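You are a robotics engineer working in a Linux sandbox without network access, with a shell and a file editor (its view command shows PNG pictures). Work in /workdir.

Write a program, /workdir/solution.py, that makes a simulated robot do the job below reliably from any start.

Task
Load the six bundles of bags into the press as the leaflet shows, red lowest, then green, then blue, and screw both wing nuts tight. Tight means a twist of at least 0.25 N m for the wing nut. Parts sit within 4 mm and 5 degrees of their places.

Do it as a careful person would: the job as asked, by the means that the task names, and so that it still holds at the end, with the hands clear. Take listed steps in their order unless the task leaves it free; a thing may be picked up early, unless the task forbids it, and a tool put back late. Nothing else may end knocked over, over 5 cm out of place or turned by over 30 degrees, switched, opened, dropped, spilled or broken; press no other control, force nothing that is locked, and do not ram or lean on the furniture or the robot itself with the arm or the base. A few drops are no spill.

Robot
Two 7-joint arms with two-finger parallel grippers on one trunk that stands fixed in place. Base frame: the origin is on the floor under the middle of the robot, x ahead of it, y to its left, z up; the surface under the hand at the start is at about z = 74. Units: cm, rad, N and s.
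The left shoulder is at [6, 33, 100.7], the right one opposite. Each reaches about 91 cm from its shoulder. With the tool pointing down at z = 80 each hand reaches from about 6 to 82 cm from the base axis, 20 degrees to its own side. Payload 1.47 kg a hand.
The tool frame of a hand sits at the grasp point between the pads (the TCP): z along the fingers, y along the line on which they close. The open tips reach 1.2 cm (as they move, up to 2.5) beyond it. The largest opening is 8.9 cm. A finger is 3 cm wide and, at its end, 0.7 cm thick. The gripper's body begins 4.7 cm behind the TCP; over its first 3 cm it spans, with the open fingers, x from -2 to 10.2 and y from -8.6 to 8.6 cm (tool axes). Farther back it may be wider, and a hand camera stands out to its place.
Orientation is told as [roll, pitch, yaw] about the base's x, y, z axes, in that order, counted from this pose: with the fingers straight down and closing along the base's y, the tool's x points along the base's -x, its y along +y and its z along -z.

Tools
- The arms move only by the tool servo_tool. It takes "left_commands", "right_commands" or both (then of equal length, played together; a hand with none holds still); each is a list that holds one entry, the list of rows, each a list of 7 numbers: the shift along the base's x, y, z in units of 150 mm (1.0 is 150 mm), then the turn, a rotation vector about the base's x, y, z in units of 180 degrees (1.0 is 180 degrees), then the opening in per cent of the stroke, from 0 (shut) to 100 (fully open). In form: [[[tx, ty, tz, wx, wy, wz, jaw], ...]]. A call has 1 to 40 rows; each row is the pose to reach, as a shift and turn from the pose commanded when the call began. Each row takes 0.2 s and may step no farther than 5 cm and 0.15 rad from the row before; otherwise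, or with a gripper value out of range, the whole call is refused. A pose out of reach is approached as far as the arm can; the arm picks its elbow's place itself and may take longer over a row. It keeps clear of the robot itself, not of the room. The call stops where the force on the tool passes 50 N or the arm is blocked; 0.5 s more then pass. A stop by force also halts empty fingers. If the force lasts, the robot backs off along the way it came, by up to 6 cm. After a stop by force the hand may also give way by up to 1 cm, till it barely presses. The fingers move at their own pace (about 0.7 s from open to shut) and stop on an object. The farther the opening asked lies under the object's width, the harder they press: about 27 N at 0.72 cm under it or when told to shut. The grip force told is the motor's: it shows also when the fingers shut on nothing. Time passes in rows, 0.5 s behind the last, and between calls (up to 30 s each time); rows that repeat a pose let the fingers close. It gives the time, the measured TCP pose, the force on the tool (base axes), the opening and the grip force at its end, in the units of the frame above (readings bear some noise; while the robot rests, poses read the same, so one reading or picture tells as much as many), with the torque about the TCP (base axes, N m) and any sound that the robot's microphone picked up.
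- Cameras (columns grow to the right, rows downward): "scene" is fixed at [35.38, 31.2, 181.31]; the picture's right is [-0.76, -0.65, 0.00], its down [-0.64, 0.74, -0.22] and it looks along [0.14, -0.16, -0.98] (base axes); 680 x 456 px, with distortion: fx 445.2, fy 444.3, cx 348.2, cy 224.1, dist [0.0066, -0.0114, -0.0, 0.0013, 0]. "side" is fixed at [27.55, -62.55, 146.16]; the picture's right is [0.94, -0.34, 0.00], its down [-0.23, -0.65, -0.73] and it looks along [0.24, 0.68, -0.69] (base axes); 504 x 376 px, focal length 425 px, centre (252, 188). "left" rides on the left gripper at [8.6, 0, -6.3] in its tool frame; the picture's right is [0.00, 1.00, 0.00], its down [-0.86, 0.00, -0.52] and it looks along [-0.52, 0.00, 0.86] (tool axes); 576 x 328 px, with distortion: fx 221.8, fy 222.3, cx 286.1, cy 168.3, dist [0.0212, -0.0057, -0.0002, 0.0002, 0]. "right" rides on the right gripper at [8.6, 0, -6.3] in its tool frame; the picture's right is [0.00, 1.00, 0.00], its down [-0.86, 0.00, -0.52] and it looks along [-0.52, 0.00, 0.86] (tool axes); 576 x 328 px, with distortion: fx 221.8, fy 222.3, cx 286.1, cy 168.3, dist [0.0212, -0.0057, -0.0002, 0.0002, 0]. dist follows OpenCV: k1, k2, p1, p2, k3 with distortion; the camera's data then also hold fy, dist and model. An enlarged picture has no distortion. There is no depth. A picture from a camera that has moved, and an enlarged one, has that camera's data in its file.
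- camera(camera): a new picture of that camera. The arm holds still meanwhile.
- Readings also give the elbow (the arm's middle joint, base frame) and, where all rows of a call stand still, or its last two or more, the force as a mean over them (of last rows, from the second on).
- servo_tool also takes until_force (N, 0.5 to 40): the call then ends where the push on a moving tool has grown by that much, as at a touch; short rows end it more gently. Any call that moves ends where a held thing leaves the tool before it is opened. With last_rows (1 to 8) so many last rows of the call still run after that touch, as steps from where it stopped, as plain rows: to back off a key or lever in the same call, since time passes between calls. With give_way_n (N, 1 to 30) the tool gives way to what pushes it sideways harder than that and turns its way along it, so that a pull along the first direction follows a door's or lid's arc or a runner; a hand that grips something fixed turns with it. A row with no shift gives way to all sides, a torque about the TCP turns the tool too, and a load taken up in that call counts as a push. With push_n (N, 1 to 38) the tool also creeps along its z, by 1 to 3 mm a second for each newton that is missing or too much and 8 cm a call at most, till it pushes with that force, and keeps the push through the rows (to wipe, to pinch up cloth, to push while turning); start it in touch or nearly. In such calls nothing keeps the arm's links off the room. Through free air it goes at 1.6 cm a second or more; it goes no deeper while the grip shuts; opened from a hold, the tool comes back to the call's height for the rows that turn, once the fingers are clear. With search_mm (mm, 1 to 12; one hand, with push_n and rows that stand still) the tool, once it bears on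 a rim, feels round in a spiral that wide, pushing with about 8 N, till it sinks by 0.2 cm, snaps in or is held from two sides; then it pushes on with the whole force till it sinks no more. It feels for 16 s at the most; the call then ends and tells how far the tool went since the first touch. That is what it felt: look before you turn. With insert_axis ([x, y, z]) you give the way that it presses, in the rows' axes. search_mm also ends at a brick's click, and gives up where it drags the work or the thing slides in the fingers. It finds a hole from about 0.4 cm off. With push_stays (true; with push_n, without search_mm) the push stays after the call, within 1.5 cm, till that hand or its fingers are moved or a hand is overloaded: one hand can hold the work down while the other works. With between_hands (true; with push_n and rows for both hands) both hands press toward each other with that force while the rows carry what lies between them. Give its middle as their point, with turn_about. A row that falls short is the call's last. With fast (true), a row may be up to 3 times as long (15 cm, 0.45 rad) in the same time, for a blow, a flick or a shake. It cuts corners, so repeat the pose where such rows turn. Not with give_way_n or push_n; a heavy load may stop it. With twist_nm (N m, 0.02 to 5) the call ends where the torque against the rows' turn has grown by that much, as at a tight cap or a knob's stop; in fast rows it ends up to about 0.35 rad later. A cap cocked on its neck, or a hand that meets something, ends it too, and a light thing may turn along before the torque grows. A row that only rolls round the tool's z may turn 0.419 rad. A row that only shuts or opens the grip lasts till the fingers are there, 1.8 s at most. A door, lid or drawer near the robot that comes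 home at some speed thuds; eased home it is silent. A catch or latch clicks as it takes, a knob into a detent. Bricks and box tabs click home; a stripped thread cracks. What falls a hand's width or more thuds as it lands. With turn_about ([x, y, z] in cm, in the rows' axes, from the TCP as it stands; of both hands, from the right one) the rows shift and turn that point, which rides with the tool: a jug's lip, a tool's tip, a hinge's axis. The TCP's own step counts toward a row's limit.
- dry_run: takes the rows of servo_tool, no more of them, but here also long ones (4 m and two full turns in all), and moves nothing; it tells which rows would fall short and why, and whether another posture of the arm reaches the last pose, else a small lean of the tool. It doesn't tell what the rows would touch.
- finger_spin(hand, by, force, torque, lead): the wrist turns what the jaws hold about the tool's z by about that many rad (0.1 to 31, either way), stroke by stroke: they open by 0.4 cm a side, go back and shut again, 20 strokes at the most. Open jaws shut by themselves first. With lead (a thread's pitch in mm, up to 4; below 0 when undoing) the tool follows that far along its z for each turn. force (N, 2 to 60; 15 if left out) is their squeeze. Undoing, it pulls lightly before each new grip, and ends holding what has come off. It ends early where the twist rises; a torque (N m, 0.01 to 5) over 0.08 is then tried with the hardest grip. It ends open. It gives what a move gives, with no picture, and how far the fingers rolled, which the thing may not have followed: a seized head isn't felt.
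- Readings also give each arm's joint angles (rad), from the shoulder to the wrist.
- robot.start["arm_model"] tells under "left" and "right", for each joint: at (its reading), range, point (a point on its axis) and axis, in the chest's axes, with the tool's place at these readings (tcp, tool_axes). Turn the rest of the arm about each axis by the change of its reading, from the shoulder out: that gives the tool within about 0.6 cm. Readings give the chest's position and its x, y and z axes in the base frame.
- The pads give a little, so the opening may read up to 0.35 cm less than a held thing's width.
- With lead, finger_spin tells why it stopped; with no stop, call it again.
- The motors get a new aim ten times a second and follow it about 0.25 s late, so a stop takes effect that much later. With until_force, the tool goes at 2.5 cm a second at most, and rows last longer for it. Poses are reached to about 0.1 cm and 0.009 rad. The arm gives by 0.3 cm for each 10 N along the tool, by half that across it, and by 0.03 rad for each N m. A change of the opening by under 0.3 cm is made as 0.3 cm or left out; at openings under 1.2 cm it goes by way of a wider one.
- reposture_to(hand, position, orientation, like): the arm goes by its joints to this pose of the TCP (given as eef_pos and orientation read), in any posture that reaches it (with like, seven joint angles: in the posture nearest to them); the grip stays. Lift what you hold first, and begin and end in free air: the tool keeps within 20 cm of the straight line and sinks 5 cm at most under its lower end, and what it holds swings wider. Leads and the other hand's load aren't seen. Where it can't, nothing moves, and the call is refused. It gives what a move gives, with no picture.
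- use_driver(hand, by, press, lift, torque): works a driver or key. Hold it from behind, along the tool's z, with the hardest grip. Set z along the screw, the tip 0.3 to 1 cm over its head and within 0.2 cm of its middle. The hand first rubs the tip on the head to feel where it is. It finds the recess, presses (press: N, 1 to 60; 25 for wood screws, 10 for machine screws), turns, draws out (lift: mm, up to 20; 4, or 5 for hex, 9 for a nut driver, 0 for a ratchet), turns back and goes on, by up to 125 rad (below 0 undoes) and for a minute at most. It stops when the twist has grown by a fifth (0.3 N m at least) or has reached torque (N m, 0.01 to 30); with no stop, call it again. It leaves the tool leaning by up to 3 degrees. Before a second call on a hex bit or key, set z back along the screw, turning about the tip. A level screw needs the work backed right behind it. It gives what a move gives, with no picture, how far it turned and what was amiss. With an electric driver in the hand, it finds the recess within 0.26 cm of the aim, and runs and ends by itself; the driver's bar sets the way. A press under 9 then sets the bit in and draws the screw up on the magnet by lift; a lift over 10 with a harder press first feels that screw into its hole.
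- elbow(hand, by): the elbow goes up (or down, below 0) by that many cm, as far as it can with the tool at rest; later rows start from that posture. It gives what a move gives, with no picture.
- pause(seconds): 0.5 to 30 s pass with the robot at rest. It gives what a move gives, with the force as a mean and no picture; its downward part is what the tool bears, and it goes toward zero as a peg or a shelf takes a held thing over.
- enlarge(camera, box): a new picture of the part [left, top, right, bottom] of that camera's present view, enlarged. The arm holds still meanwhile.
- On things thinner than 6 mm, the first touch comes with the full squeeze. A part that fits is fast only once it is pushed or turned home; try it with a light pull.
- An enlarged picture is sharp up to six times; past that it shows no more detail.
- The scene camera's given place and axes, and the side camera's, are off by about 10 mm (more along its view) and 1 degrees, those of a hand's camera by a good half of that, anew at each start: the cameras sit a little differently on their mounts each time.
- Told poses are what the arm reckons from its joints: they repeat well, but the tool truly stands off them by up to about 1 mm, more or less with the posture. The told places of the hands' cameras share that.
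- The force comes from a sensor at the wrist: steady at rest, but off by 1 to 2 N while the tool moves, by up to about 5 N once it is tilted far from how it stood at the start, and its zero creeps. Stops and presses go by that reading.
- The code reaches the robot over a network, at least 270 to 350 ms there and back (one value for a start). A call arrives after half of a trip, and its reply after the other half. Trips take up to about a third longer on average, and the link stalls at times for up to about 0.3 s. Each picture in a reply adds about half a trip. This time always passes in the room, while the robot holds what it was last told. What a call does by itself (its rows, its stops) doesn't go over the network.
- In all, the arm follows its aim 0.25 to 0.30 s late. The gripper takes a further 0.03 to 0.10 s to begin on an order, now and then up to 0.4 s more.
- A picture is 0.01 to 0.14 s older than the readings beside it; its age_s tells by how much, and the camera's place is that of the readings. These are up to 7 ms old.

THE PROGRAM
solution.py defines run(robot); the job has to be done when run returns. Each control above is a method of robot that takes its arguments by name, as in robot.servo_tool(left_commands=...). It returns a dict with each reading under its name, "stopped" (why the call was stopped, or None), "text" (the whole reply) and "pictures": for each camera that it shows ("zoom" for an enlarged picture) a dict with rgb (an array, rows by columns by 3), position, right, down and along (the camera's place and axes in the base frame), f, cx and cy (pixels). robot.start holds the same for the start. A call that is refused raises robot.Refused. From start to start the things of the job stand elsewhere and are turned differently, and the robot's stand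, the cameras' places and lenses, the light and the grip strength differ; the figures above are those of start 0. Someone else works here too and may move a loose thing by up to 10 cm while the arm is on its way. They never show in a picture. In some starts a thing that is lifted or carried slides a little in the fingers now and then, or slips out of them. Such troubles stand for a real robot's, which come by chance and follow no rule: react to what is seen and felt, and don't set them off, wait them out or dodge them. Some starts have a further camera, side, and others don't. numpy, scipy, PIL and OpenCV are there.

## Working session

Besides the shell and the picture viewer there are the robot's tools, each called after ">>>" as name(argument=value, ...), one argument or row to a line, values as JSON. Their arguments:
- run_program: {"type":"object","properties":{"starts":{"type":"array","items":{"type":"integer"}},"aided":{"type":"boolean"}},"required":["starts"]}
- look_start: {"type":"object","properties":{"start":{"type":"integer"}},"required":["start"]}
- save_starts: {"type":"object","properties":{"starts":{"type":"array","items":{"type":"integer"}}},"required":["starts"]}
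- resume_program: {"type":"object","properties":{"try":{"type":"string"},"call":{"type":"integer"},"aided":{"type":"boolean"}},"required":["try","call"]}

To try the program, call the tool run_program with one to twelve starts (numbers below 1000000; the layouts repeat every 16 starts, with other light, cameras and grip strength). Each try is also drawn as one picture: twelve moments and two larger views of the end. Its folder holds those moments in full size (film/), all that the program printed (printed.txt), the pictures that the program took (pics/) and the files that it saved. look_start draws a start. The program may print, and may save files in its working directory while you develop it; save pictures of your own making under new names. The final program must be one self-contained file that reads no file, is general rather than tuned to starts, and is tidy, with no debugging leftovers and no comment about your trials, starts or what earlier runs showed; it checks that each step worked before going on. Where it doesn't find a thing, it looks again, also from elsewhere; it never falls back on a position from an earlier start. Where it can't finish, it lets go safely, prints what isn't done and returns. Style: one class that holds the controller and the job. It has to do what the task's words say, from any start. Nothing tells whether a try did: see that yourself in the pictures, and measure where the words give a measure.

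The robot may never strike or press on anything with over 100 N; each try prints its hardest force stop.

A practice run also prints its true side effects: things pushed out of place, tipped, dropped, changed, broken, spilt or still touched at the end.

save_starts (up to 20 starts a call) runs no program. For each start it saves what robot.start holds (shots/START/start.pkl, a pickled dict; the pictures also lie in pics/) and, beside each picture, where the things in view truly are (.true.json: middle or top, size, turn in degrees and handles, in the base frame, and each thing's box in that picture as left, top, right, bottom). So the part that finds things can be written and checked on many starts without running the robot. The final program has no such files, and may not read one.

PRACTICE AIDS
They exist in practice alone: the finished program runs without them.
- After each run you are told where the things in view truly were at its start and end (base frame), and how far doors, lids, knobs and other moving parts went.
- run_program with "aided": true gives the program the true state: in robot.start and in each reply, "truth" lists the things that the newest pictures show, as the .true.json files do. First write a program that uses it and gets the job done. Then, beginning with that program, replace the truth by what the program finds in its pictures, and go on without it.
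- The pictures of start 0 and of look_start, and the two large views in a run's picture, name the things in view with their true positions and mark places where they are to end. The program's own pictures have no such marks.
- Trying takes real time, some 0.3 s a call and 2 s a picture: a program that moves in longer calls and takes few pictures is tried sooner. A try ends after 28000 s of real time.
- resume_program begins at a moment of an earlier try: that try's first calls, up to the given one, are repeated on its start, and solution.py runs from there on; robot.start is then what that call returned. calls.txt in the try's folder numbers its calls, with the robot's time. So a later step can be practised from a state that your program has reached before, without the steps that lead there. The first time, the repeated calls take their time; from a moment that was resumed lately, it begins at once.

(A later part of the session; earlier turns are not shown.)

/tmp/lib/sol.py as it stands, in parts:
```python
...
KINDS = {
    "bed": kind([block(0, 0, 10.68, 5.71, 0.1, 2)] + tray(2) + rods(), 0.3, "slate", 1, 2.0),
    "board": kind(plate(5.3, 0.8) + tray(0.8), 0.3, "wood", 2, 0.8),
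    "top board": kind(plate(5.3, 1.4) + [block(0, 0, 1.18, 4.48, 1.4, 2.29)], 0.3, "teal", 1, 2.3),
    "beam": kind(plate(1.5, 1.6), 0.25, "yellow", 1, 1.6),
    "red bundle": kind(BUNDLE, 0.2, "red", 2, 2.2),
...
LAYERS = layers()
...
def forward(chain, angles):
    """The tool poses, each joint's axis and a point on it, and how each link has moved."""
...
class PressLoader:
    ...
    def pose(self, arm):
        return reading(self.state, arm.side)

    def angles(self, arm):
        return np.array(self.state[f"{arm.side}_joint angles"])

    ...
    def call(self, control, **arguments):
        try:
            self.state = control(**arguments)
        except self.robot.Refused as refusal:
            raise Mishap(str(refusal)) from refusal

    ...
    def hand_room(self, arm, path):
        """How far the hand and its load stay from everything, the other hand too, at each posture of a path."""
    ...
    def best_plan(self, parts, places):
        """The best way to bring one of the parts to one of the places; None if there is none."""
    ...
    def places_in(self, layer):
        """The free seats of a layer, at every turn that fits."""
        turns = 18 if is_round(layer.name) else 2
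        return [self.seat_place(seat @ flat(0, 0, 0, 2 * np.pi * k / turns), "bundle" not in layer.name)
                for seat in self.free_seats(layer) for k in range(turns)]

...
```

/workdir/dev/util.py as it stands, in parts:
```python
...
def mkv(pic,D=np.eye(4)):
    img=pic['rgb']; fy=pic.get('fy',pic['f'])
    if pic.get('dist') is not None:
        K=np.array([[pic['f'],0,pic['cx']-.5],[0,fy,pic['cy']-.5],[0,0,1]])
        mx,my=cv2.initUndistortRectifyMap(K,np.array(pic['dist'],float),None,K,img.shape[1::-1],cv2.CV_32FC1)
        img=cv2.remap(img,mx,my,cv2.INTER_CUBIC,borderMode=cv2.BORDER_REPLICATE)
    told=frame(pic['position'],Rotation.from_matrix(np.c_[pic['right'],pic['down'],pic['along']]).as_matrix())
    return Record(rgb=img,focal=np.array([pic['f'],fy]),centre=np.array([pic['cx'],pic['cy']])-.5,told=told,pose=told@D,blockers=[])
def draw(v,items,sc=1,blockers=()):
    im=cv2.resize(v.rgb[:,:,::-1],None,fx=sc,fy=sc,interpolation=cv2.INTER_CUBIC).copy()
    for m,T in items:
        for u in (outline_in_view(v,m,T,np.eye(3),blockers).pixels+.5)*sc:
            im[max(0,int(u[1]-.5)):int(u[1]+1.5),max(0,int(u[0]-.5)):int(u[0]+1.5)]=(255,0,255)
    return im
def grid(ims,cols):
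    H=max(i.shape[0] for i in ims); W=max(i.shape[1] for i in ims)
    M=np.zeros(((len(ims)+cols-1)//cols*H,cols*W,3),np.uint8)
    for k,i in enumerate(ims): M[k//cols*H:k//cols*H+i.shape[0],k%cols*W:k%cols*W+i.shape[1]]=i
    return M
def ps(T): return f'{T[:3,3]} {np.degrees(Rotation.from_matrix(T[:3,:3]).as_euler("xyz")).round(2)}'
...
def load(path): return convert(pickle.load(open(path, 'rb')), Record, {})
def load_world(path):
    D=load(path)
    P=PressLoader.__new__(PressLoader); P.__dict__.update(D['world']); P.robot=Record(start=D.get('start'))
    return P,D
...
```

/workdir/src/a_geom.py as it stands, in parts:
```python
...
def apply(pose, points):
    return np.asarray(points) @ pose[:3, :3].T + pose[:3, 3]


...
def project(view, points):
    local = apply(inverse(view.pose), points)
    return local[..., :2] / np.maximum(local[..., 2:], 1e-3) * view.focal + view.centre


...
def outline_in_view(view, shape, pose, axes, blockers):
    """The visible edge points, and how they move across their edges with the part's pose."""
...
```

```bash
cd /workdir; dev/lg 016_start3 140 152; echo ...; dev/lg 016_start3 345 457 | grep -v "^[0-9]* t=\|camera\|enlarge\|pause"
```

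```text
140 t=323.3 l p=[ 36.71 -18.53 85.71] F=[ 0.2 0.1 -0.2] T=[-0.02 0.01 -0.04] gap=3.12 g=0.2
141 {until_force: 3.0} t=327.3 l p=[ 36.73 -18.54 77.8 ] F=[ 0.2 0.2 -0.3] T=[-0.05 0.01 -0.03] gap=3.12 g=0.0
142 camera {camera: left}
## fit board sup 0.85 n 706 moved [-0.03 0. -0.01] [-0. -0.1 -0.1] vs truth [ 0.01 -0.01 -0.04] yaw -1.2/-1.0
143 t=329.6 l p=[ 36.74 -18.51 77.78] F=[0.1 0.4 0.1] T=[ 0.05 0.05 -0.08] gap=2.01 g=23.1
144 t=331.9 l p=[ 36.71 -18.48 80.76] F=[ 0.3 -0.1 -1.8] T=[-0.02 0.02 -0.05] gap=2.01 g=22.9
145 t=334.1 l p=[ 36.72 -18.47 85.76] F=[ 0.3 -0.1 -1.7] T=[-0.01 0.01 -0.04] gap=2.01 g=23.7
146 t=335.6 l p=[ 36.62 -18.34 98.24] F=[-0.3 0. 0.3] T=[ 0.03 -0.05 0. ] gap=0.99 g=0.1 STOP stopped in row 5 (left hand): the held thing left the tool; the commanded pose is now the measur
 | heard: thud
## MISHAP stopped in row 5 (left hand): the held thing left the tool; the commanded pose is now the measured one
147 pause {seconds: 1.0} t=337.4 r p=[ 29.99 -37.95 110.01] F=[ 0.6 0.1 -0.3] T=[ 0. 0.08 -0.01] gap=5.59 g=0.0
148 t=339.1 l p=[ 36.54 -18.24 104.04] F=[ 0.1 0.2 -0.4] T=[-0.05 0. -0.03] gap=0.99 g=0.1
149 reposture_to {hand: left} t=342.5 l p=[ 29.98 32.98 109.99] F=[ 0. 0. -0.3] T=[ 0.01 -0.01 -0.03] gap=0.99 g=0.1
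150 t=344.1 r p=[ 29.99 -37.96 110.01] F=[ 0.5 0.1 -0.4] T=[0. 0.05 0. ] gap=8.89 g=0.0
151 reposture_to {hand: right} t=346.9 r p=[ 32.93 -18.34 104.95] F=[ 0.3 0. -0.2] T=[ 0. 0.04 -0.03] gap=8.89 g=0.1
152 camera {camera: right}
## fit board sup 0.84 n 790 moved [-0.07 -0.07 0.03] [ 0. -0. 2.] vs truth [0.09 0.19 0.06] yaw 177.0/-2.0
## fit board sup 0.40 n 658 moved [-0.2 0.28 -0.01] [0. 0. 2.2] vs truth [ 21.46 -32.71 0.02] yaw 2.2/-2.0
## fit board sup 0.32 n 885 moved [-0.18 0.15 -0. ] [-0. 0. -3.4] vs truth [ 17.23 -42.59 0.03] yaw 91.6/-2.0
## fit board sup 0.33 n 864 moved [ 0.92 -0.4 0.01] [ 0. -0. 2.3] vs truth [-13.67 0.86 0.04] yaw 177.3/-2.0
## fit board sup 0.30 n 696 moved [0.01 0.12 0.01] [0. 0. 1.7] vs truth [14.92 -0.62 0.04] yaw 176.7/-2.0
## dump 152 recovered
...
## fit beam sup 1.00 n 178 moved [-0.02 -0.11 -0.01] [-0. 0. 0.] vs truth [ 0.01 -0.01 -0.01] yaw 62.5/63.0
350 reposture_to {hand: left} t=755.6 l p=[ 60.33 3.18 104.06] F=[ 0.8 -0.1 -3.4] T=[ 0.02 0.11 -0.09] gap=3.0 g=23.6
## fit beam sup 0.97 n 178 moved [ 0.04 -0.06 -0.1 ] [ 0.1 -0. -0.1] vs truth [-0.01 -0.03 -0.05] yaw -94.4/-94.0
## fit bed sup 0.77 n 111 moved [-0.25 -0.07 -0.11] [-0. -0. 2.2] vs truth [-0.18 -0.08 -0.06] yaw 88.0/-93.0
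## fit beam sup 0.97 n 175 moved [-0.01 0. -0.01] [-0. -0. 0.1] vs truth [-0.02 -0.04 -0.07] yaw -92.2/-92.0
## fit bed sup 0.92 n 103 moved [ 0.03 0.01 -0.01] [ 0. -0. 0.1] vs truth [0.1 0. 0.04] yaw 85.9/-93.0
355 {until_force: 3.0} t=762.9 l p=[64.36 2.78 95. ] F=[ 0.4 -2.1 -3.3] T=[-0.1 0.07 -0.07] gap=3.0 g=23.5 TOUCH r8
356 {until_force: 3.0} t=764.5 l p=[64.26 2.76 94.44] F=[-1.2 -2. -4. ] T=[0.03 0.09 0.02] gap=3.0 g=23.7 TOUCH r2
357 {until_force: 3.0} t=765.6 l p=[64.3 2.75 94.48] F=[ 0. -3.4 -3.5] T=[0.03 0.08 0.01] gap=3.0 g=23.4
358 {until_force: 3.0} t=767.4 l p=[64.33 2.81 93.12] F=[ 0.5 -0.9 -5. ] T=[-0.06 0.11 -0.08] gap=3.0 g=23.8 TOUCH r5
359 {until_force: 3.0} t=768.7 l p=[64.33 2.81 93.12] F=[ 0.1 0.2 -4. ] T=[-0.06 0.12 -0.09] gap=3.0 g=23.8 TOUCH r2
## MISHAP the beam does not come to rest in its place
## dump 362 recovered
363 reposture_to {hand: left} t=776.0 l p=[ 60.28 3.12 104.02] F=[ 0.7 -0.3 -3.3] T=[ 0.04 0.09 -0.08] gap=3.0 g=23.5
## fit beam sup 0.97 n 176 moved [ 0.01 0.04 -0.12] [ 5.5 -0.5 -0.1] vs truth [-0.06 -0.04 -0.12] yaw -94.5/-94.0
## MISHAP the beam has shifted in the fingers
## dump 365 recovered
366 reposture_to {hand: left} t=780.0 l p=[ 60.31 3.28 104.03] F=[ 0.6 -0.4 -3.5] T=[ 0.03 0.07 -0.08] gap=3.0 g=23.9
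## fit beam sup 0.97 n 176 moved [ 0. -0. -0.02] [-0.1 -0.1 -0. ] vs truth [-0.03 -0.03 -0.16] yaw -94.5/-94.0
## fit bed sup 0.77 n 112 moved [-0.05 -0.03 0.03] [ 0. -0. 0.6] vs truth [ 0.02 -0.04 0.08] yaw 86.4/-93.0
## fit beam sup 0.98 n 176 moved [-0. -0. -0.] [ 0. -0. 0.] vs truth [ 0.01 -0.05 -0.12] yaw -93.3/-93.0
## fit bed sup 0.88 n 102 moved [0.02 0.02 0.02] [0. 0. 0.] vs truth [0.09 0.01 0.07] yaw 85.8/-93.0
371 {until_force: 3.0} t=787.1 l p=[64.32 3.05 94.3 ] F=[ 0.4 -0.1 -3.3] T=[ 0. 0.04 -0.05] gap=3.0 g=23.5
372 {until_force: 3.0} t=790.4 l p=[64.34 2.99 89.81] F=[ 0.4 0.1 -3. ] T=[-0.01 0.07 -0.05] gap=3.0 g=23.7 TOUCH r11
373 {until_force: 3.0} t=791.8 l p=[64.33 2.99 89.81] F=[ 0.3 0.1 -3.1] T=[ 0. 0.08 -0.07] gap=3.0 g=24.0 TOUCH r2
## fit bed sup 0.89 n 98 moved [-0.01 0. -0.03] [ 0. -0. 0.6] vs truth [ 0.05 -0. 0.02] yaw 86.3/-93.0
## fit beam sup 0.99 n 215 moved [0.08 0.08 0.15] [ 3.1 -0.1 -0.1] vs truth [0.04 0.07 0.02] yaw -93.8/-94.0
## MISHAP the beam is not in its seat
## dump 379 recovered
380 reposture_to {hand: left} t=805.1 l p=[ 30.02 33.03 110.01] F=[ 0.7 -0.8 -1. ] T=[ 0.13 0.1 -0.03] gap=3.57 g=0.1
382 reposture_to {hand: right} t=810.2 r p=[ 64.13 -0.6 104.06] F=[ 0.2 0.2 -0.7] T=[ 0.03 -0.02 -0.01] gap=4.14 g=0.1
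## fit beam sup 0.96 n 231 moved [-0.06 0.01 -0. ] [ 0. -0. -0.6] vs truth [-0.03 0.08 0.02] yaw -94.4/-94.0
386 {until_force: 3.0} t=818.9 r p=[64.06 -0.49 89.68] F=[ 0.5 0.2 -0.5] T=[0.03 0.02 0.02] gap=4.14 g=0.1
## fit beam sup 1.00 n 144 moved [ 0.04 0.01 -0.08] [ 0.1 -0. 0. ] vs truth [ 0.01 0.09 -0.05] yaw -94.4/-94.0
392 reposture_to {hand: right} t=828.9 r p=[ 60.03 -0.19 103.97] F=[ 0.5 0.5 -3.3] T=[-0.05 0.04 0.01] gap=3.0 g=25.3
## fit beam sup 0.95 n 141 moved [-0.02 -0.01 -0.18] [ 1.6 -0.2 -0.9] vs truth [-0.06 0.05 -0.13] yaw -95.0/-94.0
## fit bed sup 0.83 n 83 moved [-0.12 0.06 -0.01] [0. 0.1 0.3] vs truth [-0.06 0.05 0.04] yaw 86.0/-93.0
## fit beam sup 0.96 n 140 moved [-0. 0. 0.01] [ 0.1 -0. -0. ] vs truth [-0.01 0.08 -0.14] yaw -93.8/-93.0
## fit bed sup 0.75 n 102 moved [-0.07 0.02 -0. ] [0. 0. 0.1] vs truth [0. 0.01 0.05] yaw 85.9/-93.0
397 {until_force: 3.0} t=835.8 r p=[64.03 -0.34 94.42] F=[ 0.3 0.3 -3.1] T=[-0.05 0. 0. ] gap=3.0 g=24.5
398 {until_force: 3.0} t=839.0 r p=[64.05 -0.31 89.83] F=[ 0.5 0.1 -2.1] T=[-0.01 0.01 -0.01] gap=3.0 g=24.8 TOUCH r11
399 {until_force: 3.0} t=840.4 r p=[64. -0.33 89.83] F=[ 0.2 0.1 -1.8] T=[-0.02 0.02 -0.01] gap=3.0 g=25.0 TOUCH r2
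## fit bed sup 0.88 n 132 moved [-0.07 0.12 -0.01] [-0. 0. 0.] vs truth [-0.01 0.11 0.04] yaw 85.8/-93.0
## fit beam sup 1.00 n 226 moved [-0.03 -0.08 -0.06] [0.1 0.1 0.4] vs truth [-0.04 0.03 -0.06] yaw -93.7/-93.0
## dump 404 beam
406 reposture_to {hand: right} t=882.0 r p=[ 37.42 4.65 104.04] F=[ 0.7 0.1 -0.4] T=[-0.02 0.08 -0.01] gap=3.84 g=0.1
## fit buffer sup 1.00 n 126 moved [-0.14 -0.35 -0.05] [-0. -0. 0.] vs truth [-0.03 -0.03 -0.05] yaw 0.0/25.0
410 {until_force: 3.0} t=890.7 r p=[37.23 4.29 77.13] F=[ 0.6 0.2 -0.3] T=[-0.03 0.08 -0.01] gap=3.84 g=0.0
## fit buffer sup 0.99 n 126 moved [-0.05 0. -0. ] [-0. -0.1 -0. ] vs truth [-0.09 -0.02 -0.05] yaw 0.0/25.0
416 reposture_to {hand: right} t=902.7 r p=[ 63.45 -7.52 104. ] F=[ 0.5 0.2 -0.3] T=[-0.01 0.07 -0.03] gap=2.36 g=18.0
## fit buffer sup 0.83 n 94 moved [ 0.07 -0.17 -0.11] [0.5 0.3 0. ] vs truth [ 0.08 -0.19 -0.19] yaw 66.0/91.0
## fit bed sup 0.91 n 66 moved [ 0.14 0.1 -0.06] [ 0. -0. 0.3] vs truth [ 0.21 0.09 -0.01] yaw 86.1/-93.0
## fit buffer sup 0.72 n 93 moved [-0.04 0.04 0.03] [-0.5 -0.2 0. ] vs truth [-0.03 -0.12 -0.08] yaw 65.9/91.0
## fit bed sup 0.88 n 60 moved [ 0.06 0.09 -0.02] [ 0. -0. 0.1] vs truth [0.13 0.08 0.03] yaw 85.9/-93.0
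421 {until_force: 3.0} t=909.1 r p=[63.46 -7.28 95.34] F=[ 0.2 -0.1 -0.1] T=[ 0. 0.05 -0.01] gap=2.36 g=16.8 TOUCH r8
422 {until_force: 3.0} t=910.4 r p=[63.45 -7.27 95.33] F=[ 0.2 0. -0.1] T=[ 0.01 0.03 -0.01] gap=2.36 g=17.8 TOUCH r2
423 {push_n: 4, search_mm: 4, insert_axis: [0, 0, -1]} t=915.4 r p=[63.43 -7.45 94.15] F=[1.1 0.5 0. ] T=[ 0.02 0.04 -0.01] gap=2.39 g=17.1 STOP stopped in row 2 (right hand): it sank and be
 | the right tool went since the first touch: [-0.04, -0.19, -1.17]
424 {until_force: 3.0} t=916.6 r p=[63.43 -7.45 94.15] F=[0.4 0. 0.5] T=[ 0.03 0.06 -0.01] gap=2.39 g=17.0 TOUCH r2
425 {until_force: 3.0} t=917.8 r p=[63.43 -7.45 94.14] F=[ 0.6 -0.1 0.2] T=[ 0.05 0.08 -0.01] gap=2.39 g=17.0 TOUCH r2
## MISHAP the buffer does not come to rest in its place
## dump 428 recovered
429 reposture_to {hand: right} t=924.8 r p=[ 63.39 -7.36 103.97] F=[ 0.4 0.1 -0.1] T=[ 0. 0.06 -0.03] gap=2.39 g=17.7
## fit buffer sup 0.96 n 93 moved [-0.01 0.09 0.05] [-7.4 -6. 0. ] vs truth [ 0.06 -0.01 -0.14] yaw 65.7/104.0
## fit bed sup 0.93 n 69 moved [ 0.14 0.12 -0.02] [0. 0. 0.1] vs truth [0.21 0.11 0.03] yaw 85.9/-93.0
## fit buffer sup 0.96 n 92 moved [-0.03 0.05 0.04] [-0.3 -0.5 0. ] vs truth [-0. -0.01 -0.04] yaw 65.5/104.0
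## fit bed sup 0.86 n 64 moved [0.05 0.12 0.01] [ 0. -0. 0.1] vs truth [0.12 0.11 0.06] yaw 85.9/-93.0
434 {until_force: 3.0} t=931.3 r p=[63.75 -7.71 94.12] F=[ 0.4 0.2 -0.6] T=[-0.02 0.03 -0.01] gap=2.39 g=17.3
435 {until_force: 3.0} t=933.5 r p=[63.78 -7.68 90.84] F=[0.7 0.4 1.2] T=[ 0. 0.02 -0.02] gap=2.39 g=17.3
## fit bed sup 0.96 n 102 moved [ 0.17 -0.01 -0.11] [ 0. -0.1 0.1] vs truth [ 0.24 -0.01 -0.06] yaw 85.9/-93.0
## fit buffer sup 0.80 n 80 moved [-0.04 0.13 -0.07] [-0.1 -0.1 0. ] vs truth [ 0.05 -0.07 -0.18] yaw 65.9/104.0
## dump 441 buffer
442 reposture_to {hand: right} t=950.1 r p=[ 30. -37.98 109.99] F=[ 0.2 -0.2 -0.1] T=[ 0.05 0. -0.01] gap=3.15 g=0.0
444 reposture_to {hand: left} t=954.8 l p=[ 59.95 18.13 104. ] F=[ 1. -0.4 -0.9] T=[ 0.04 0.16 -0.07] gap=3.84 g=0.0
## fit buffer sup 0.99 n 126 moved [-0.15 -0.05 -0.07] [-0. -0. 0.] vs truth [ 0.01 0.01 -0.07] yaw 0.0/-94.0
448 {until_force: 3.0} t=963.5 l p=[59.78 18.16 77.15] F=[ 1.4 -0.2 -0.7] T=[ 0.02 0.2 -0.08] gap=3.84 g=0.0
## fit buffer sup 0.98 n 126 moved [-0.06 -0.11 -0.02] [-0. 0. 0.] vs truth [-0.06 -0.1 -0.09] yaw 0.0/-94.0
## MISHAP it found no way there; nothing moved
## dump 454 recovered
## MISHAP it found no way there; nothing moved
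## dump 455 recovered
## MISHAP it found no way there; nothing moved
## dump 456 recovered
## MISHAP it found no way there; nothing moved
## dump 457 recovered
## MISHAP it found no way there; nothing moved
```

View /workdir/runs/016_start3/film.png

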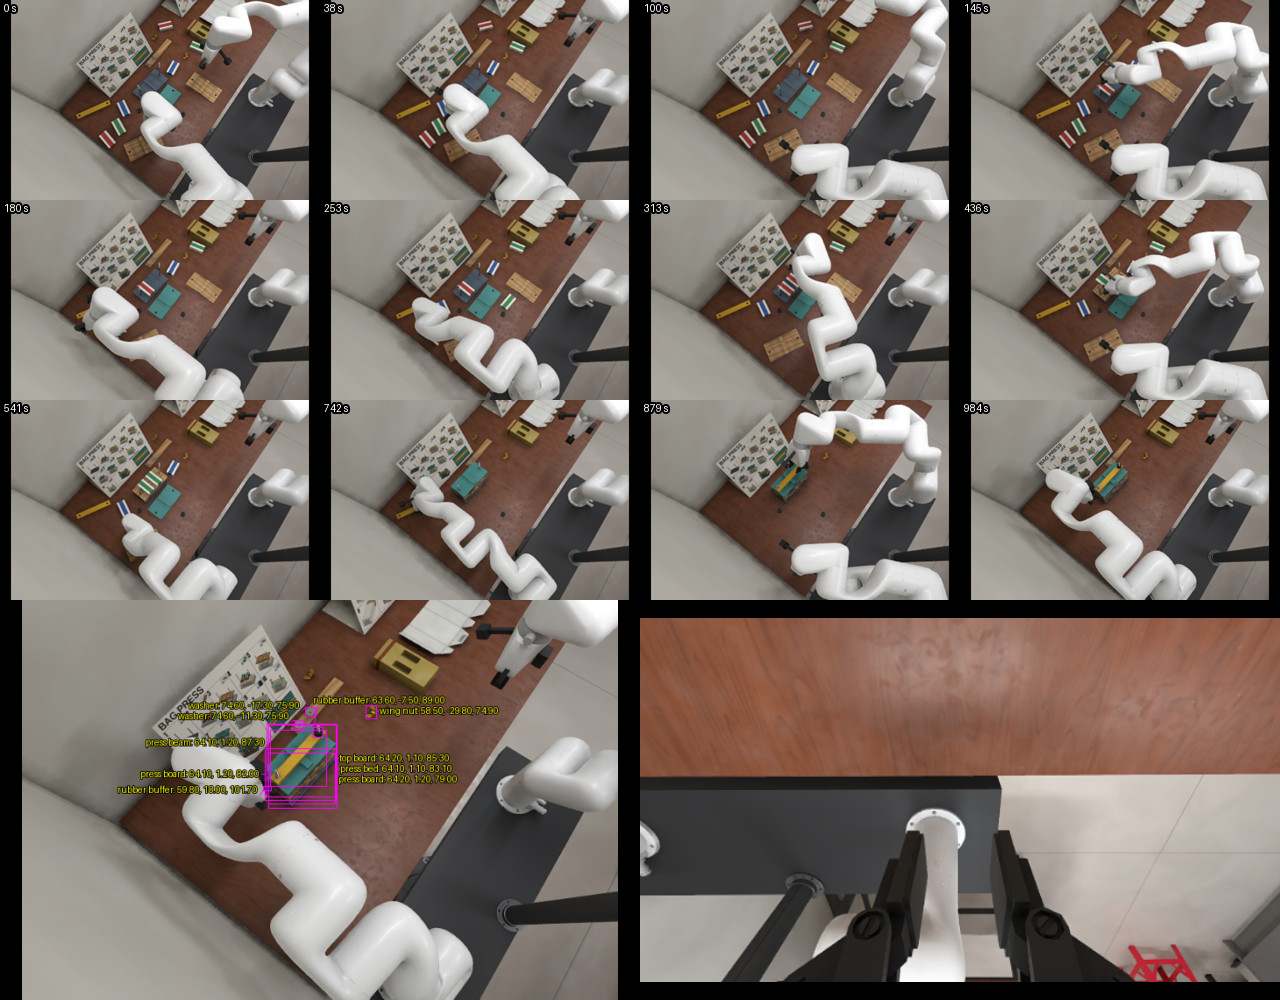

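```bash
cd /workdir; echo S2; dev/lg 016_start2 33 75 | grep -v "camera\|enlarge\|pause" | cut -c1-150; echo S6; dev/lg 016_start6 147 156 | grep -v "camera\|enlarge\|pause"| cut -c1-150; dev/lg 016_start6 355 384 | grep -v "camera\|enlarge\|pause"| cut -c1-150
```

```text
S2
33 t=102.1 l p=[ 30. 37.91 109.98] F=[-0.1 0. -0.1] T=[-0.01 -0.01 0. ] gap=6.21 g=0.2
34 reposture_to {hand: left} t=104.7 l p=[ 61.37 31.1 104.03] F=[0.1 0.1 0. ] T=[ 0.02 0.01 -0.01] gap=6.21 g=0.1
35 t=107.2 l p=[61.31 31.19 85.64] F=[-0.2 0.2 0.1] T=[ 0. -0.02 -0.01] gap=6.21 g=0.1
## fit blue bundle sup 1.00 n 266 moved [ 0.01 0.24 -0.11] [ 0. -0.1 0.1] vs truth [-0.03 0.19 -0.12] yaw 90.2/-90.0
37 t=109.3 l p=[61.41 31.4 85.65] F=[-0.1 -0.1 0. ] T=[ 0.05 -0.01 0. ] gap=6.21 g=0.0
38 {until_force: 3.0} t=113.6 l p=[61.36 31.34 77.56] F=[-0.3 0. 0.3] T=[ 0.04 -0.02 0. ] gap=6.21 g=0.0
## fit blue bundle sup 1.00 n 266 moved [ 0.05 0.04 -0.02] [-0. -0. 0.1] vs truth [ 0.02 0.23 -0.15] yaw 90.3/-90.0
40 t=115.8 l p=[61.34 31.34 77.56] F=[-0.5 0. 0.7] T=[0.03 0.03 0. ] gap=5.0 g=25.2
41 t=118.0 l p=[61.33 31.4 80.57] F=[ 0.1 -0.1 -0.7] T=[0.04 0.04 0. ] gap=5.0 g=25.4
42 t=119.6 l p=[61.32 31.39 85.4 ] F=[ 0. 0.1 -0.1] T=[0.02 0. 0. ] gap=4.0 g=0.1 STOP stopped in row 4 (left hand): the held thing left the tool; the
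## MISHAP stopped in row 4 (left hand): the held thing left the tool; the commanded pose is now the measured one
44 t=124.0 l p=[ 61.33 31.15 104.03] F=[ 0.1 -0.4 0. ] T=[0.09 0.02 0.02] gap=4.0 g=0.1
45 t=125.7 l p=[ 61.32 31.16 103.99] F=[-0.1 -0.5 -0.1] T=[ 0.1 -0.02 0.03] gap=8.87 g=0.1
46 reposture_to {hand: left} t=128.2 l p=[ 56.51 30.23 104.96] F=[ 0.1 -0.4 0. ] T=[0.1 0.02 0.02] gap=8.87 g=0.1
## fit blue bundle sup 1.00 n 266 moved [ 0.07 0.02 -0.01] [ 0. 0. -1.4] vs truth [-0.01 -0.01 -0.01] yaw 83.6/-97.0
48 reposture_to {hand: left} t=142.2 l p=[ 29.98 37.99 109.95] F=[-0.1 0.1 -0.2] T=[-0.02 -0.02 0. ] gap=8.87 g=0.0
49 t=143.9 r p=[ 29.98 -37.99 110.01] F=[-0.3 -0.2 0.2] T=[ 0.03 -0.04 0. ] gap=3.81 g=0.0
50 reposture_to {hand: right} t=147.1 r p=[ 72.13 4.69 103.93] F=[-1.2 -0.6 0.6] T=[ 0. -0.09 -0.09] gap=3.81 g=0.1
51 t=149.6 r p=[75.57 6.57 85.31] F=[-1.3 -0.2 0.7] T=[-0.03 -0.1 -0.11] gap=3.81 g=0.0
## fit buffer sup 1.00 n 107 moved [-0. 0.19 -0.02] [-0. 0. -0.] vs truth [-0.05 -0.01 -0.02] yaw -0.0/25.0
53 t=151.7 r p=[75.54 6.83 85.21] F=[-1.4 0.1 0.8] T=[-0.08 -0.11 -0.14] gap=3.81 g=0.1
54 {until_force: 3.0} t=155.8 r p=[75.61 6.91 77.21] F=[-1.3 0. 0.8] T=[-0.08 -0.11 -0.13] gap=3.81 g=0.1
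## fit buffer sup 0.96 n 113 moved [ 0.06 0.04 -0.02] [ 0. 0. -0.] vs truth [ 0. 0.03 -0.04] yaw -0.0/25.0
56 t=158.5 r p=[75.61 6.9 77.24] F=[-1.6 0.1 0.6] T=[-0.07 -0.14 -0.14] gap=2.28 g=25.9
57 t=160.8 r p=[75.68 6.88 80.3 ] F=[-1.3 -0.4 0.5] T=[ 0. -0.11 -0.1 ] gap=2.28 g=25.8
58 t=162.9 r p=[75.66 6.91 85.17] F=[-1.2 -0.3 0.6] T=[-0.03 -0.08 -0.1 ] gap=2.28 g=26.6
59 t=165.4 r p=[ 72.05 4.68 104.01] F=[-1.1 -0.3 0.5] T=[-0.02 -0.08 -0.1 ] gap=2.28 g=26.0
60 reposture_to {hand: right} t=168.3 r p=[59.23 11.67 98.04] F=[-0.8 0.2 0.4] T=[-0.03 -0.08 -0.02] gap=2.28 g=25.6
61 reposture_to {hand: right} t=170.9 r p=[ 50.68 11.52 104.08] F=[-1.2 0.6 2.1] T=[0.07 0.03 0.02] gap=2.28 g=25.6
## fit buffer sup 0.86 n 103 moved [ 0.03 0.16 -0.44] [-0.1 -0.5 0.1] vs truth [-0. 0.11 -0.41] yaw -98.0/-72.0
63 t=174.0 r p=[53.69 14.19 85.59] F=[-1.5 0.2 1.8] T=[ 0.09 -0.03 0.05] gap=2.28 g=25.5
## fit buffer sup 0.61 n 103 moved [ 0. 0.02 -0.12] [-0.7 -1. 0. ] vs truth [ 0.08 0.12 -0.52] yaw -98.1/-72.0
65 t=176.1 r p=[53.63 14.1 85.8 ] F=[-1.3 0.4 1.9] T=[ 0.07 -0.01 0.03] gap=2.28 g=25.6
66 {until_force: 3.0} t=180.9 r p=[53.7 14.18 77.29] F=[-1.4 0.5 2.6] T=[ 0.13 -0.03 0.07] gap=2.28 g=25.9 TOUCH r18
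## MISHAP the buffer does not come to rest in its place
68 t=185.3 r p=[53.7 14.13 85.25] F=[-1.7 0.5 2. ] T=[ 0.07 -0.04 0.05] gap=2.28 g=25.4
69 t=187.8 r p=[ 50.73 11.54 104.05] F=[-1.4 0.4 1.9] T=[0.08 0. 0.04] gap=2.28 g=25.6
70 reposture_to {hand: right} t=191.3 r p=[ 50.76 11.3 104.01] F=[-1. 0.5 1.8] T=[0.05 0.02 0. ] gap=2.28 g=25.7
## fit buffer sup 0.84 n 105 moved [-0.02 0.01 -0.12] [-0.4 -0.8 0. ] vs truth [-0.03 0.18 -0.62] yaw -98.1/-72.0
72 t=194.4 r p=[53.83 14.14 85.97] F=[-1.4 0.3 1.9] T=[ 0.08 -0.03 0.04] gap=2.28 g=25.3
## fit buffer sup 0.65 n 106 moved [ 0. -0.01 -0.04] [-0.1 -0.4 -0. ] vs truth [ 0. 0.15 -0.71] yaw -97.7/-72.0
74 t=196.5 r p=[53.68 14.09 85.95] F=[-1.5 0.7 2. ] T=[ 0.04 -0.03 0.02] gap=2.28 g=25.7
75 {until_force: 3.0} t=201.0 r p=[53.78 14.1 77.39] F=[-1.3 0.4 1.5] T=[ 0.05 -0.04 0.02] gap=2.28 g=25.8
S6
147 reposture_to {hand: left} t=361.1 l p=[ 58.19 5.61 104.02] F=[-0.5 -0.1 -1.5] T=[ 0.02 -0.08 0. ] gap=2.02 g=26.2
## fit board sup 0.93 n 750 moved [-0.01 -0.01 -0.01] [-0. -0.1 0.2] vs truth [-0.14 0.04 0.03] yaw 89.2/-91.0
## fit bed sup 0.81 n 837 moved [-0.05 0.03 0.03] [ 0.1 -0.2 0.3] vs truth [-0.04 0.06 0.08] yaw 89.6/-90.0
149 t=364.4 l p=[58.2 6.02 98.12] F=[-0.2 0.2 -1.5] T=[-0.02 -0.04 -0.01] gap=2.02 g=26.4
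## fit board sup 0.92 n 750 moved [ 0. -0. 0.] [0. 0. 0.] vs truth [-0.14 0.03 -0.07] yaw 89.7/-90.0
## fit bed sup 0.78 n 648 moved [-0.05 0. -0.04] [ 0.2 -0.3 0.3] vs truth [-0.03 0.03 0.01] yaw 89.5/-90.0
151 t=367.3 l p=[64.2 5.72 98.11] F=[ 0. 0.1 -1.3] T=[-0.01 0. 0. ] gap=2.02 g=25.9
152 {until_force: 3.0} t=369.8 l p=[64.25 5.72 94.41] F=[-0.2 0.1 -1. ] T=[-0.02 -0.02 0. ] gap=2.02 g=26.1
153 {until_force: 3.0} t=372.5 l p=[64.24 5.68 90.62] F=[-0.3 -0.1 0. ] T=[-0.1 0.01 -0.02] gap=2.02 g=26.2 TOUCH r10
154 {until_force: 3.0} t=373.9 l p=[64.22 5.67 90.46] F=[ 0.1 0.2 -1. ] T=[-0.02 0.01 0. ] gap=2.02 g=26.4 TOUCH r3
## MISHAP the board does not come to rest in its place
156 t=378.2 l p=[64.27 5.66 98.16] F=[-0.4 0.3 -1.1] T=[-0.04 -0.06 0. ] gap=2.02 g=26.0
355 t=819.1 l p=[ 60.24 5.79 103.98] F=[-0.3 0.4 0. ] T=[-0.04 -0.04 0.01] gap=3.85 g=0.0
356 reposture_to {hand: left} t=822.0 l p=[ 41.97 8.14 104.02] F=[-0.1 0.1 -0.2] T=[0. 0.01 0.02] gap=3.85 g=0.1
357 t=824.4 l p=[42.08 8.12 84.86] F=[-0.2 -0.1 0.1] T=[0.03 0. 0.02] gap=3.85 g=0.1
## fit buffer sup 1.00 n 125 moved [ 0.08 0.04 -0. ] [-0. 0. 0.] vs truth [ 0.1 -0.03 -0.01] yaw 89.2/35.0
359 t=826.5 l p=[42.08 8.12 84.86] F=[-0.4 -0.1 0.1] T=[ 0.03 -0.03 0.02] gap=3.85 g=0.0
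360 {until_force: 3.0} t=830.8 l p=[42.1 8.21 76.87] F=[-0.5 0.1 -0.4] T=[ 0.01 -0.04 0.02] gap=3.85 g=0.0
## fit buffer sup 0.99 n 125 moved [0.01 0.02 0.04] [-0. 0. -0.] vs truth [ 0.11 -0.02 0.02] yaw 89.2/35.0
362 t=833.3 l p=[42.11 8.2 76.9 ] F=[-0.6 0.1 -0.3] T=[-0.01 -0.05 0.02] gap=2.23 g=16.6
363 t=835.6 l p=[42.15 8.21 79.84] F=[-0.6 0.1 -0.2] T=[ 0. -0.06 0.02] gap=2.23 g=16.7
364 t=837.7 l p=[42.14 8.17 84.9 ] F=[-0.2 0.1 -0.1] T=[ 0. -0.01 0.01] gap=2.23 g=16.8
365 t=840.2 l p=[ 41.96 8.13 104.02] F=[-0.2 0.3 -0.2] T=[-0.03 0. 0.01] gap=2.23 g=16.6
366 reposture_to {hand: left} t=844.5 l p=[ 64.35 14.58 104.02] F=[-0.8 0.1 0. ] T=[ 0.01 -0.08 0.02] gap=2.23 g=16.8
## fit buffer sup 0.87 n 82 moved [-0.17 0.04 -0.14] [-0.1 -0.3 0. ] vs truth [-0.22 0.14 -0.17] yaw -111.2/-168.0
## fit bed sup 0.90 n 421 moved [0.12 0.1 0.05] [-0.1 -0.5 0.4] vs truth [0.13 0.12 0.1 ] yaw 89.7/-90.0
368 t=846.9 l p=[64.45 14.45 97.75] F=[-0.4 0.1 0.2] T=[-0.01 -0.02 0.02] gap=2.23 g=16.5
## fit buffer sup 0.78 n 82 moved [ 0.04 -0.01 0.03] [0. 0.2 0. ] vs truth [-0.18 0.01 -0.11] yaw -110.3/-167.0
## fit bed sup 0.83 n 64 moved [-0.1 0.04 0.02] [ 0. -0. 0.2] vs truth [-0.09 0.06 0.07] yaw 89.5/-90.0
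370 t=848.9 l p=[64.36 14.54 97.68] F=[-0.3 0. 0. ] T=[ 0.01 -0.02 0.02] gap=2.23 g=16.6
371 {until_force: 3.0} t=851.3 l p=[64.3 14.53 94.96] F=[-0.5 -0.2 -0.2] T=[0.05 0.02 0.03] gap=2.23 g=17.3 TOUCH r8
372 {until_force: 3.0} t=852.6 l p=[64.32 14.51 93.98] F=[-1.8 1.2 0.5] T=[-0.01 0.08 0.01] gap=2.38 g=19.3
373 {until_force: 3.0} t=853.9 l p=[64.31 14.47 93.87] F=[-0.2 0.3 -0.3] T=[-0.02 0.01 0.02] gap=2.41 g=27.7 TOUCH r3
374 {until_force: 3.0} t=856.3 l p=[64.28 14.48 90.43] F=[-0.5 0.4 0.6] T=[-0.02 -0.01 0.02] gap=2.41 g=28.0
## MISHAP the buffer does not come to rest in its place
376 t=860.5 l p=[64.34 14.5 97.62] F=[ 0. 0.1 -0.2] T=[0. 0.01 0.01] gap=2.41 g=28.2
377 t=862.2 l p=[ 64.29 14.49 103.97] F=[-0.1 0.3 -0.2] T=[-0.03 0.02 0.01] gap=2.41 g=27.6
## dump 377 recovered
378 reposture_to {hand: left} t=866.7 l p=[ 64.25 14.66 104.04] F=[-0.2 0.1 -0.1] T=[-0.01 0.01 0.02] gap=2.41 g=28.0
## fit buffer sup 0.94 n 89 moved [-0.02 0.04 0.06] [-0.1 0.3 0. ] vs truth [ 0.09 -0.14 0.04] yaw 29.1/-28.0
## fit bed sup 0.94 n 293 moved [ 0.05 -0.01 0.03] [ 0.2 -0.3 0.4] vs truth [0.06 0.01 0.08] yaw 89.6/-90.0
380 t=869.1 l p=[64.25 14.55 97.68] F=[-0.4 -0.1 -0.1] T=[ 0.03 -0.04 0.02] gap=2.41 g=27.5
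## fit buffer sup 0.94 n 89 moved [-0.02 0.04 0.03] [-0.2 -0.2 -0. ] vs truth [ 0.08 -0.1 0.01] yaw 29.7/-27.0
## fit bed sup 0.93 n 115 moved [ 0.02 -0.08 -0. ] [ 0. -0.1 0.2] vs truth [ 0.03 -0.06 0.05] yaw 89.5/-90.0
382 t=871.1 l p=[64.32 14.48 97.54] F=[-0.2 0.2 -0.2] T=[-0.01 0.01 0.02] gap=2.41 g=28.0
383 {until_force: 3.0} t=873.6 l p=[64.3 14.52 93.88] F=[-0.3 0.5 0. ] T=[-0.06 -0.01 0.02] gap=2.41 g=27.6
384 {until_force: 3.0} t=876.4 l p=[64.26 14.55 90.4 ] F=[-0.1 -0.1 0.1] T=[ 0.02 -0.02 0.03] gap=2.41 g=28.1 TOUCH r8
## MISHAP the buffer does not come to rest in its place
```

```bash
cd /workdir; cat > dev/vf.py <<'EOF'
# vf.py out cols scale run:call[,call..] ...   overlay logged fits (crop around the fitted part unless scale<0)
from util import *
out,cols,sc=sys.argv[1],int(sys.argv[2]),float(sys.argv[3]); ims=[]
for a in sys.argv[4:]:
    run,calls=a.split(':')
    for c in calls.split(','):
        fs=sorted(glob.glob(f'/workdir/runs/{run}/fits/{int(c):04d}_*.pkl'),key=lambda f:int(f.split('_')[-1][:-4]))
        ds=[load(f) for f in fs]; v=ds[0]['view']
        im=cv2.resize(v.rgb[:,:,::-1],None,fx=sc,fy=sc,interpolation=cv2.INTER_CUBIC).copy()
        im=np.clip(255*(im/255.)**.7,0,255).astype(np.uint8)
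        for d in ds[:3]:
            for u in (outline_in_view(v,KINDS[d['name']].shape,d['result'].pose,np.eye(3),d['blockers']).pixels+.5)*sc:
                im[max(0,int(u[1]-.5)):int(u[1]+1.5),max(0,int(u[0]-.5)):int(u[0]+1.5)]=(255,0,255)
        cv2.putText(im,f"{run[-6:]}:{c} "+' '.join(f"{d['result'].support:.2f}" for d in ds[:3]),(4,16),0,.5,(0,255,255),1)
        ims.append(im)
cv2.imwrite(out,grid(ims,cols)); print(grid(ims,cols).shape, v.rgb.shape)
EOF
ls runs/016_start3/fits | tail -14 | tr '\n' ' '; ls runs/016_start2/fits | tr '\n' ' '; cd dev; python vf.py /tmp/a.png 2 0.7 016_start3:419,432 016_start2:$(ls ../runs/016_start2/fits | tail -1 | cut -c1-4) 016_start4:71
```

```text
0408_111.pkl 0411_112.pkl 0417_113.pkl 0417_114.pkl 0419_115.pkl 0419_116.pkl 0430_117.pkl 0430_118.pkl 0432_119.pkl 0432_120.pkl 0439_121.pkl 0439_122.pkl 0446_123.pkl 0449_124.pkl 0036_0.pkl 0039_1.pkl 0047_2.pkl 0052_3.pkl 0055_4.pkl 0062_5.pkl 0064_6.pkl 0071_7.pkl 0073_8.pkl (456, 806, 3) (326, 576, 3)
```

```bash
cd /workdir/dev; python - <<'EOF'
from util import *
ims=[]
for run,c in (('016_start3',411),('016_start3',419),('016_start3',432),('016_start2',64),('016_start6',369),('016_start6',381)):
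    d=load(sorted(glob.glob(f'/workdir/runs/{run}/fits/{c:04d}_*.pkl'))[0]); v=d['view']; sh=KINDS[d['name']].shape
    sc=2.2; u=project(v,apply(d['result'].pose,sh.middle))*sc
    v.rgb=np.clip(255*(v.rgb/255.)**.55,0,255).astype(np.uint8)
    im=draw(v,[(sh,d['result'].pose)],sc)
    x,y=int(u[0]),int(u[1]); im=cv2.copyMakeBorder(im,220,220,220,220,0)[y+20:y+420,x:x+440]
    cv2.putText(im,f'{run[-6:]}:{c}',(4,16),0,.5,(0,255,255),1); ims.append(im)
cv2.imwrite('/tmp/a.png',grid(ims,3))
EOF
```

```text
(no output)
```

View /tmp/a.png

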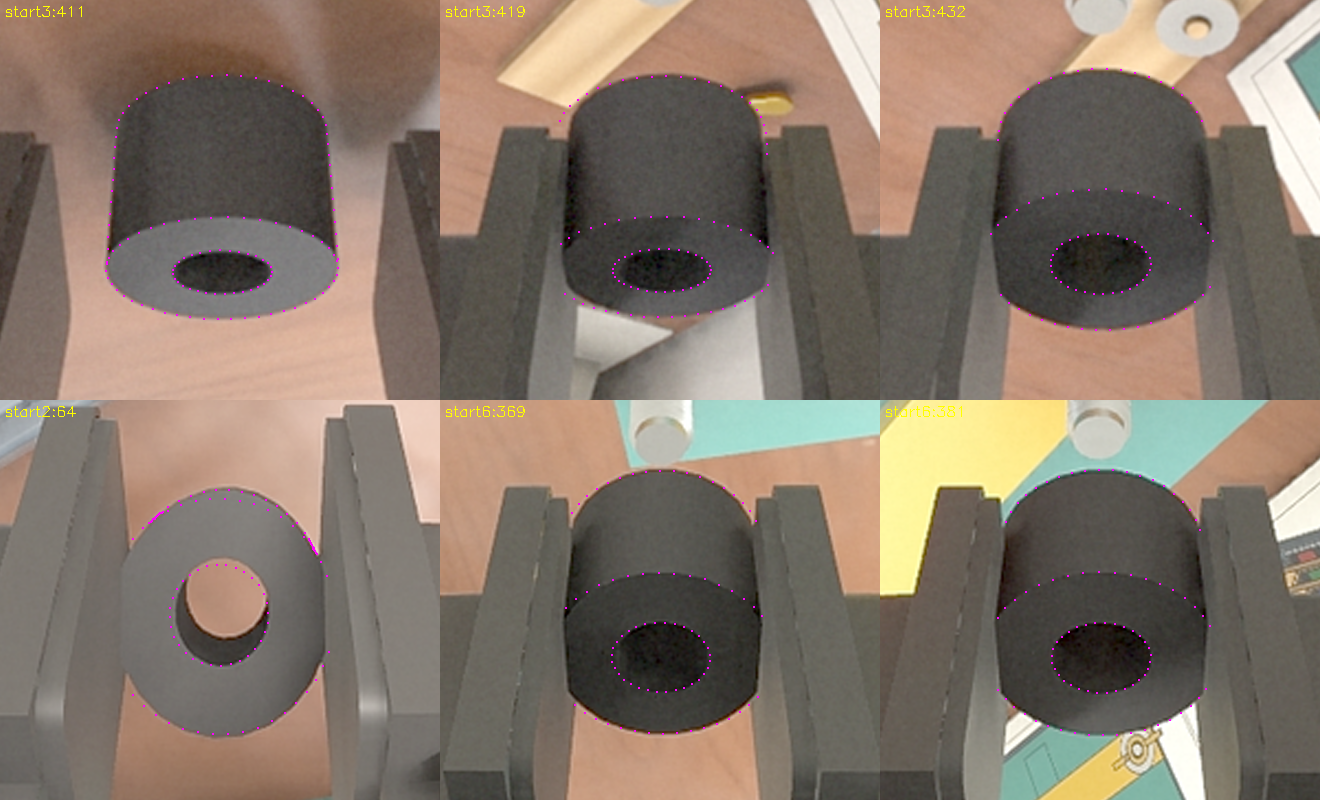

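```bash
cd /workdir; dev/lg 016_start4 183 213 | grep -v "pause" | cut -c1-150; dev/lg 016_start3 449 454 | cut -c1-150; cd dev; python - <<'EOF'
from util import *
P,D=load_world('/workdir/runs/016_start3/w0454.pkl'); arm=P.arms[0]
pl=P.best_plan([arm.load],P.places_in(LAYERS[7]))
print(P.angles(arm),pl.put.path[0],ps(pl.put.high),ps(P.pose(arm)),arm.chain.limits)
print(P.hand_room(arm,np.linspace(P.angles(arm),pl.put.path[0],9)))
print(forward(arm.chain,np.linspace(P.angles(arm),pl.put.path[0],9))[0][:,:3,3])
EOF
python vf.py /tmp/a.png 2 1.1 016_start4:195,199,204,71
```

```text
183 t=431.2 r p=[ 83.61 -30.48 87.07] F=[ 0.1 -0.1 0.5] T=[0.06 0.08 0. ] gap=0.0 g=23.0
184 camera {camera: right}
## fit green bundle sup 0.99 n 341 moved [ 0.21 -0.11 -0.14] [ 0.1 0.1 -0.1] vs truth [-0.04 -0.01 -0.18] yaw 157.2/158.0
185 t=433.5 r p=[ 83.83 -30.62 86.96] F=[-0.2 -0.1 0.6] T=[ 0.05 0.05 -0.01] gap=0.0 g=22.3
186 {until_force: 3.0} t=437.9 r p=[ 83.78 -30.61 78.12] F=[-0.1 -0.3 0.7] T=[0.07 0.07 0.01] gap=0.0 g=22.5
187 t=440.4 r p=[ 83.78 -30.59 87.04] F=[ 0.2 -0.4 0.2] T=[0.09 0.06 0.03] gap=0.0 g=22.4
188 t=442.7 r p=[ 83.52 -30.45 104.07] F=[-0.2 -0.2 0.5] T=[ 0.06 0.03 -0.01] gap=0.0 g=22.5
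189 t=444.6 r p=[ 83.51 -30.44 104.01] F=[-0.3 -0.2 0.5] T=[ 0.06 0.03 -0.01] gap=8.89 g=0.1
190 reposture_to {hand: right} t=449.1 r p=[ 78.6 -28.96 105. ] F=[-0.1 -0.4 0.5] T=[0.1 0.05 0.03] gap=8.89 g=0.0
191 camera {camera: right}
## fit green bundle sup 0.99 n 339 moved [-0.04 -0.04 -0.03] [-0. -0. 1.5] vs truth [-0.02 0.03 -0.03] yaw 156.5/157.0
## dump 191 green bundle
192 t=453.9 r p=[ 78.6 -28.96 105.04] F=[-0.2 -0.3 0. ] T=[ 0.09 -0.01 0.01] gap=0.0 g=20.2
193 reposture_to {hand: right} t=456.2 r p=[ 92.41 -30.79 103.93] F=[0. 0. 0.5] T=[ 0.07 0.09 -0.01] gap=0.0 g=20.5
194 t=458.4 r p=[ 92.39 -30.74 86.92] F=[-0.1 0.1 0.5] T=[ 0.08 0.08 -0.02] gap=0.0 g=20.2
195 camera {camera: right}
## MISHAP the green bundle is not where it was
197 t=463.1 r p=[ 92.36 -30.8 104.07] F=[-0.3 0.2 0.4] T=[ 0.06 0.05 -0.04] gap=0.0 g=20.0
198 t=465.0 r p=[ 92.37 -30.8 104. ] F=[-0.1 0.1 0.4] T=[ 0.08 0.08 -0.02] gap=8.89 g=0.0
199 reposture_to {hand: right} t=467.3 r p=[ 81.82 -31.13 105.06] F=[0.2 0.1 0.3] T=[ 0.07 0.08 -0.02] gap=8.89 g=0.0
200 camera {camera: right}
## fit green bundle sup 0.88 n 346 moved [-0.05 0.02 -0.01] [-0. -0. 1.3] vs truth [-0.03 0.1 -0.01] yaw 156.3/157.0
## dump 200 recovered
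201 t=472.4 r p=[ 81.86 -31.13 105.04] F=[ 0. -0.1 0.5] T=[0.08 0.08 0. ] gap=0.0 g=20.3
202 reposture_to {hand: right} t=474.6 r p=[ 92.38 -30.72 103.98] F=[-0.4 0.2 0.3] T=[ 0.06 0.02 -0.03] gap=0.0 g=19.7
203 t=476.9 r p=[ 92.45 -30.69 86.87] F=[-0.2 -0.1 0.4] T=[0.1 0.05 0. ] gap=0.0 g=20.4
204 camera {camera: right}
## MISHAP the green bundle is not where it was
206 t=481.8 r p=[ 92.36 -30.72 103.95] F=[-0.3 0.5 0.5] T=[ 0.05 0.06 -0.06] gap=0.0 g=20.5
207 t=483.7 r p=[ 92.36 -30.71 104. ] F=[0. 0.1 0.7] T=[ 0.08 0.11 -0.02] gap=8.89 g=0.1
208 reposture_to {hand: right} t=485.9 r p=[ 81.9 -31. 105.03] F=[-0.1 -0.5 0.9] T=[0.13 0.12 0.04] gap=8.89 g=0.0
209 camera {camera: right}
## fit green bundle sup 0.90 n 344 moved [-0.03 -0.13 -0.02] [-0. -0. 1.4] vs truth [-0. 0.19 -0.01] yaw 156.4/157.0
## dump 209 recovered
210 t=490.8 r p=[ 81.93 -31.04 105.01] F=[-0.2 0. 0.3] T=[0.08 0.04 0. ] gap=0.0 g=22.6
211 reposture_to {hand: right} t=493.3 r p=[ 92.4 -30.6 104.02] F=[-0.2 0.2 0.2] T=[ 0.07 0.03 -0.03] gap=0.0 g=23.3
212 t=495.6 r p=[ 92.39 -30.64 86.8 ] F=[-0.3 0. 0.3] T=[ 0.08 0.04 -0.01] gap=0.0 g=22.8
213 camera {camera: right}
## MISHAP the green bundle is not where it was
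449 enlarge {camera: left, box: [137, 129, 425, 293]}
## fit buffer sup 0.98 n 126 moved [-0.06 -0.11 -0.02] [-0. 0. 0.] vs truth [-0.06 -0.1 -0.09] yaw 0.0/-94.0
450 t=965.4 l p=[59.77 18.18 77.14] F=[ 1.2 -0.2 -0.4] T=[ 0.01 0.17 -0.07] gap=2.24 g=15.7
451 t=967.6 l p=[59.76 18.14 80.14] F=[ 1. -0.2 -1.1] T=[ 0. 0.16 -0.07] gap=2.24 g=15.7
452 t=969.7 l p=[59.8 18.13 85.24] F=[ 0.9 -0.2 -0.7] T=[ 0.03 0.14 -0.07] gap=2.24 g=15.6
453 t=972.0 l p=[ 59.99 18.2 103.96] F=[ 1.1 -0.4 -0.9] T=[ 0.04 0.16 -0.08] gap=2.24 g=15.7
## MISHAP it found no way there; nothing moved
454 pause {seconds: 1.0} t=974.7 r p=[ 30. -37.98 109.99] F=[ 0.3 0.3 -0.4] T=[-0.02 0.03 -0.01] gap=3.15 g=0.0
## dump 454 recovered
## MISHAP it found no way there; nothing moved
[0.11  0.394 0.026 1.33  0.311 1.555 1.154] [ 0.521  0.463 -0.031  1.271 -0.331  1.322 -1.781] [ 64.594   9.554 104.   ] [-179.97   19.97 -134.24] [ 59.99  18.2  103.94] [180.    20.    59.97] [[-3.054 -2.025 -3.054 -0.052 -3.054 -1.658 -3.054]
 [ 3.054  2.059  3.054  3.159  3.054  3.107  3.054]]
[18.126 21.533 22.007 22.022 22.935 23.715 23.431 23.142 22.858]
[[ 59.936  18.153 103.919]
 [ 60.401  17.514 103.297]
 [ 60.931  16.799 102.863]
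 [ 61.516  15.98  102.616]
 [ 62.14   15.032 102.552]
 [ 62.784  13.934 102.667]
 [ 63.426  12.664 102.952]
 [ 64.038  11.209 103.4  ]
 [ 64.594   9.554 104.   ]]Traceback (most recent call last):
  File "/workdir/dev/vf.py", line 8, in <module>
    ds=[load(f) for f in fs]; v=ds[0]['view']
                                ~~^^^
IndexError: list index out of range
```

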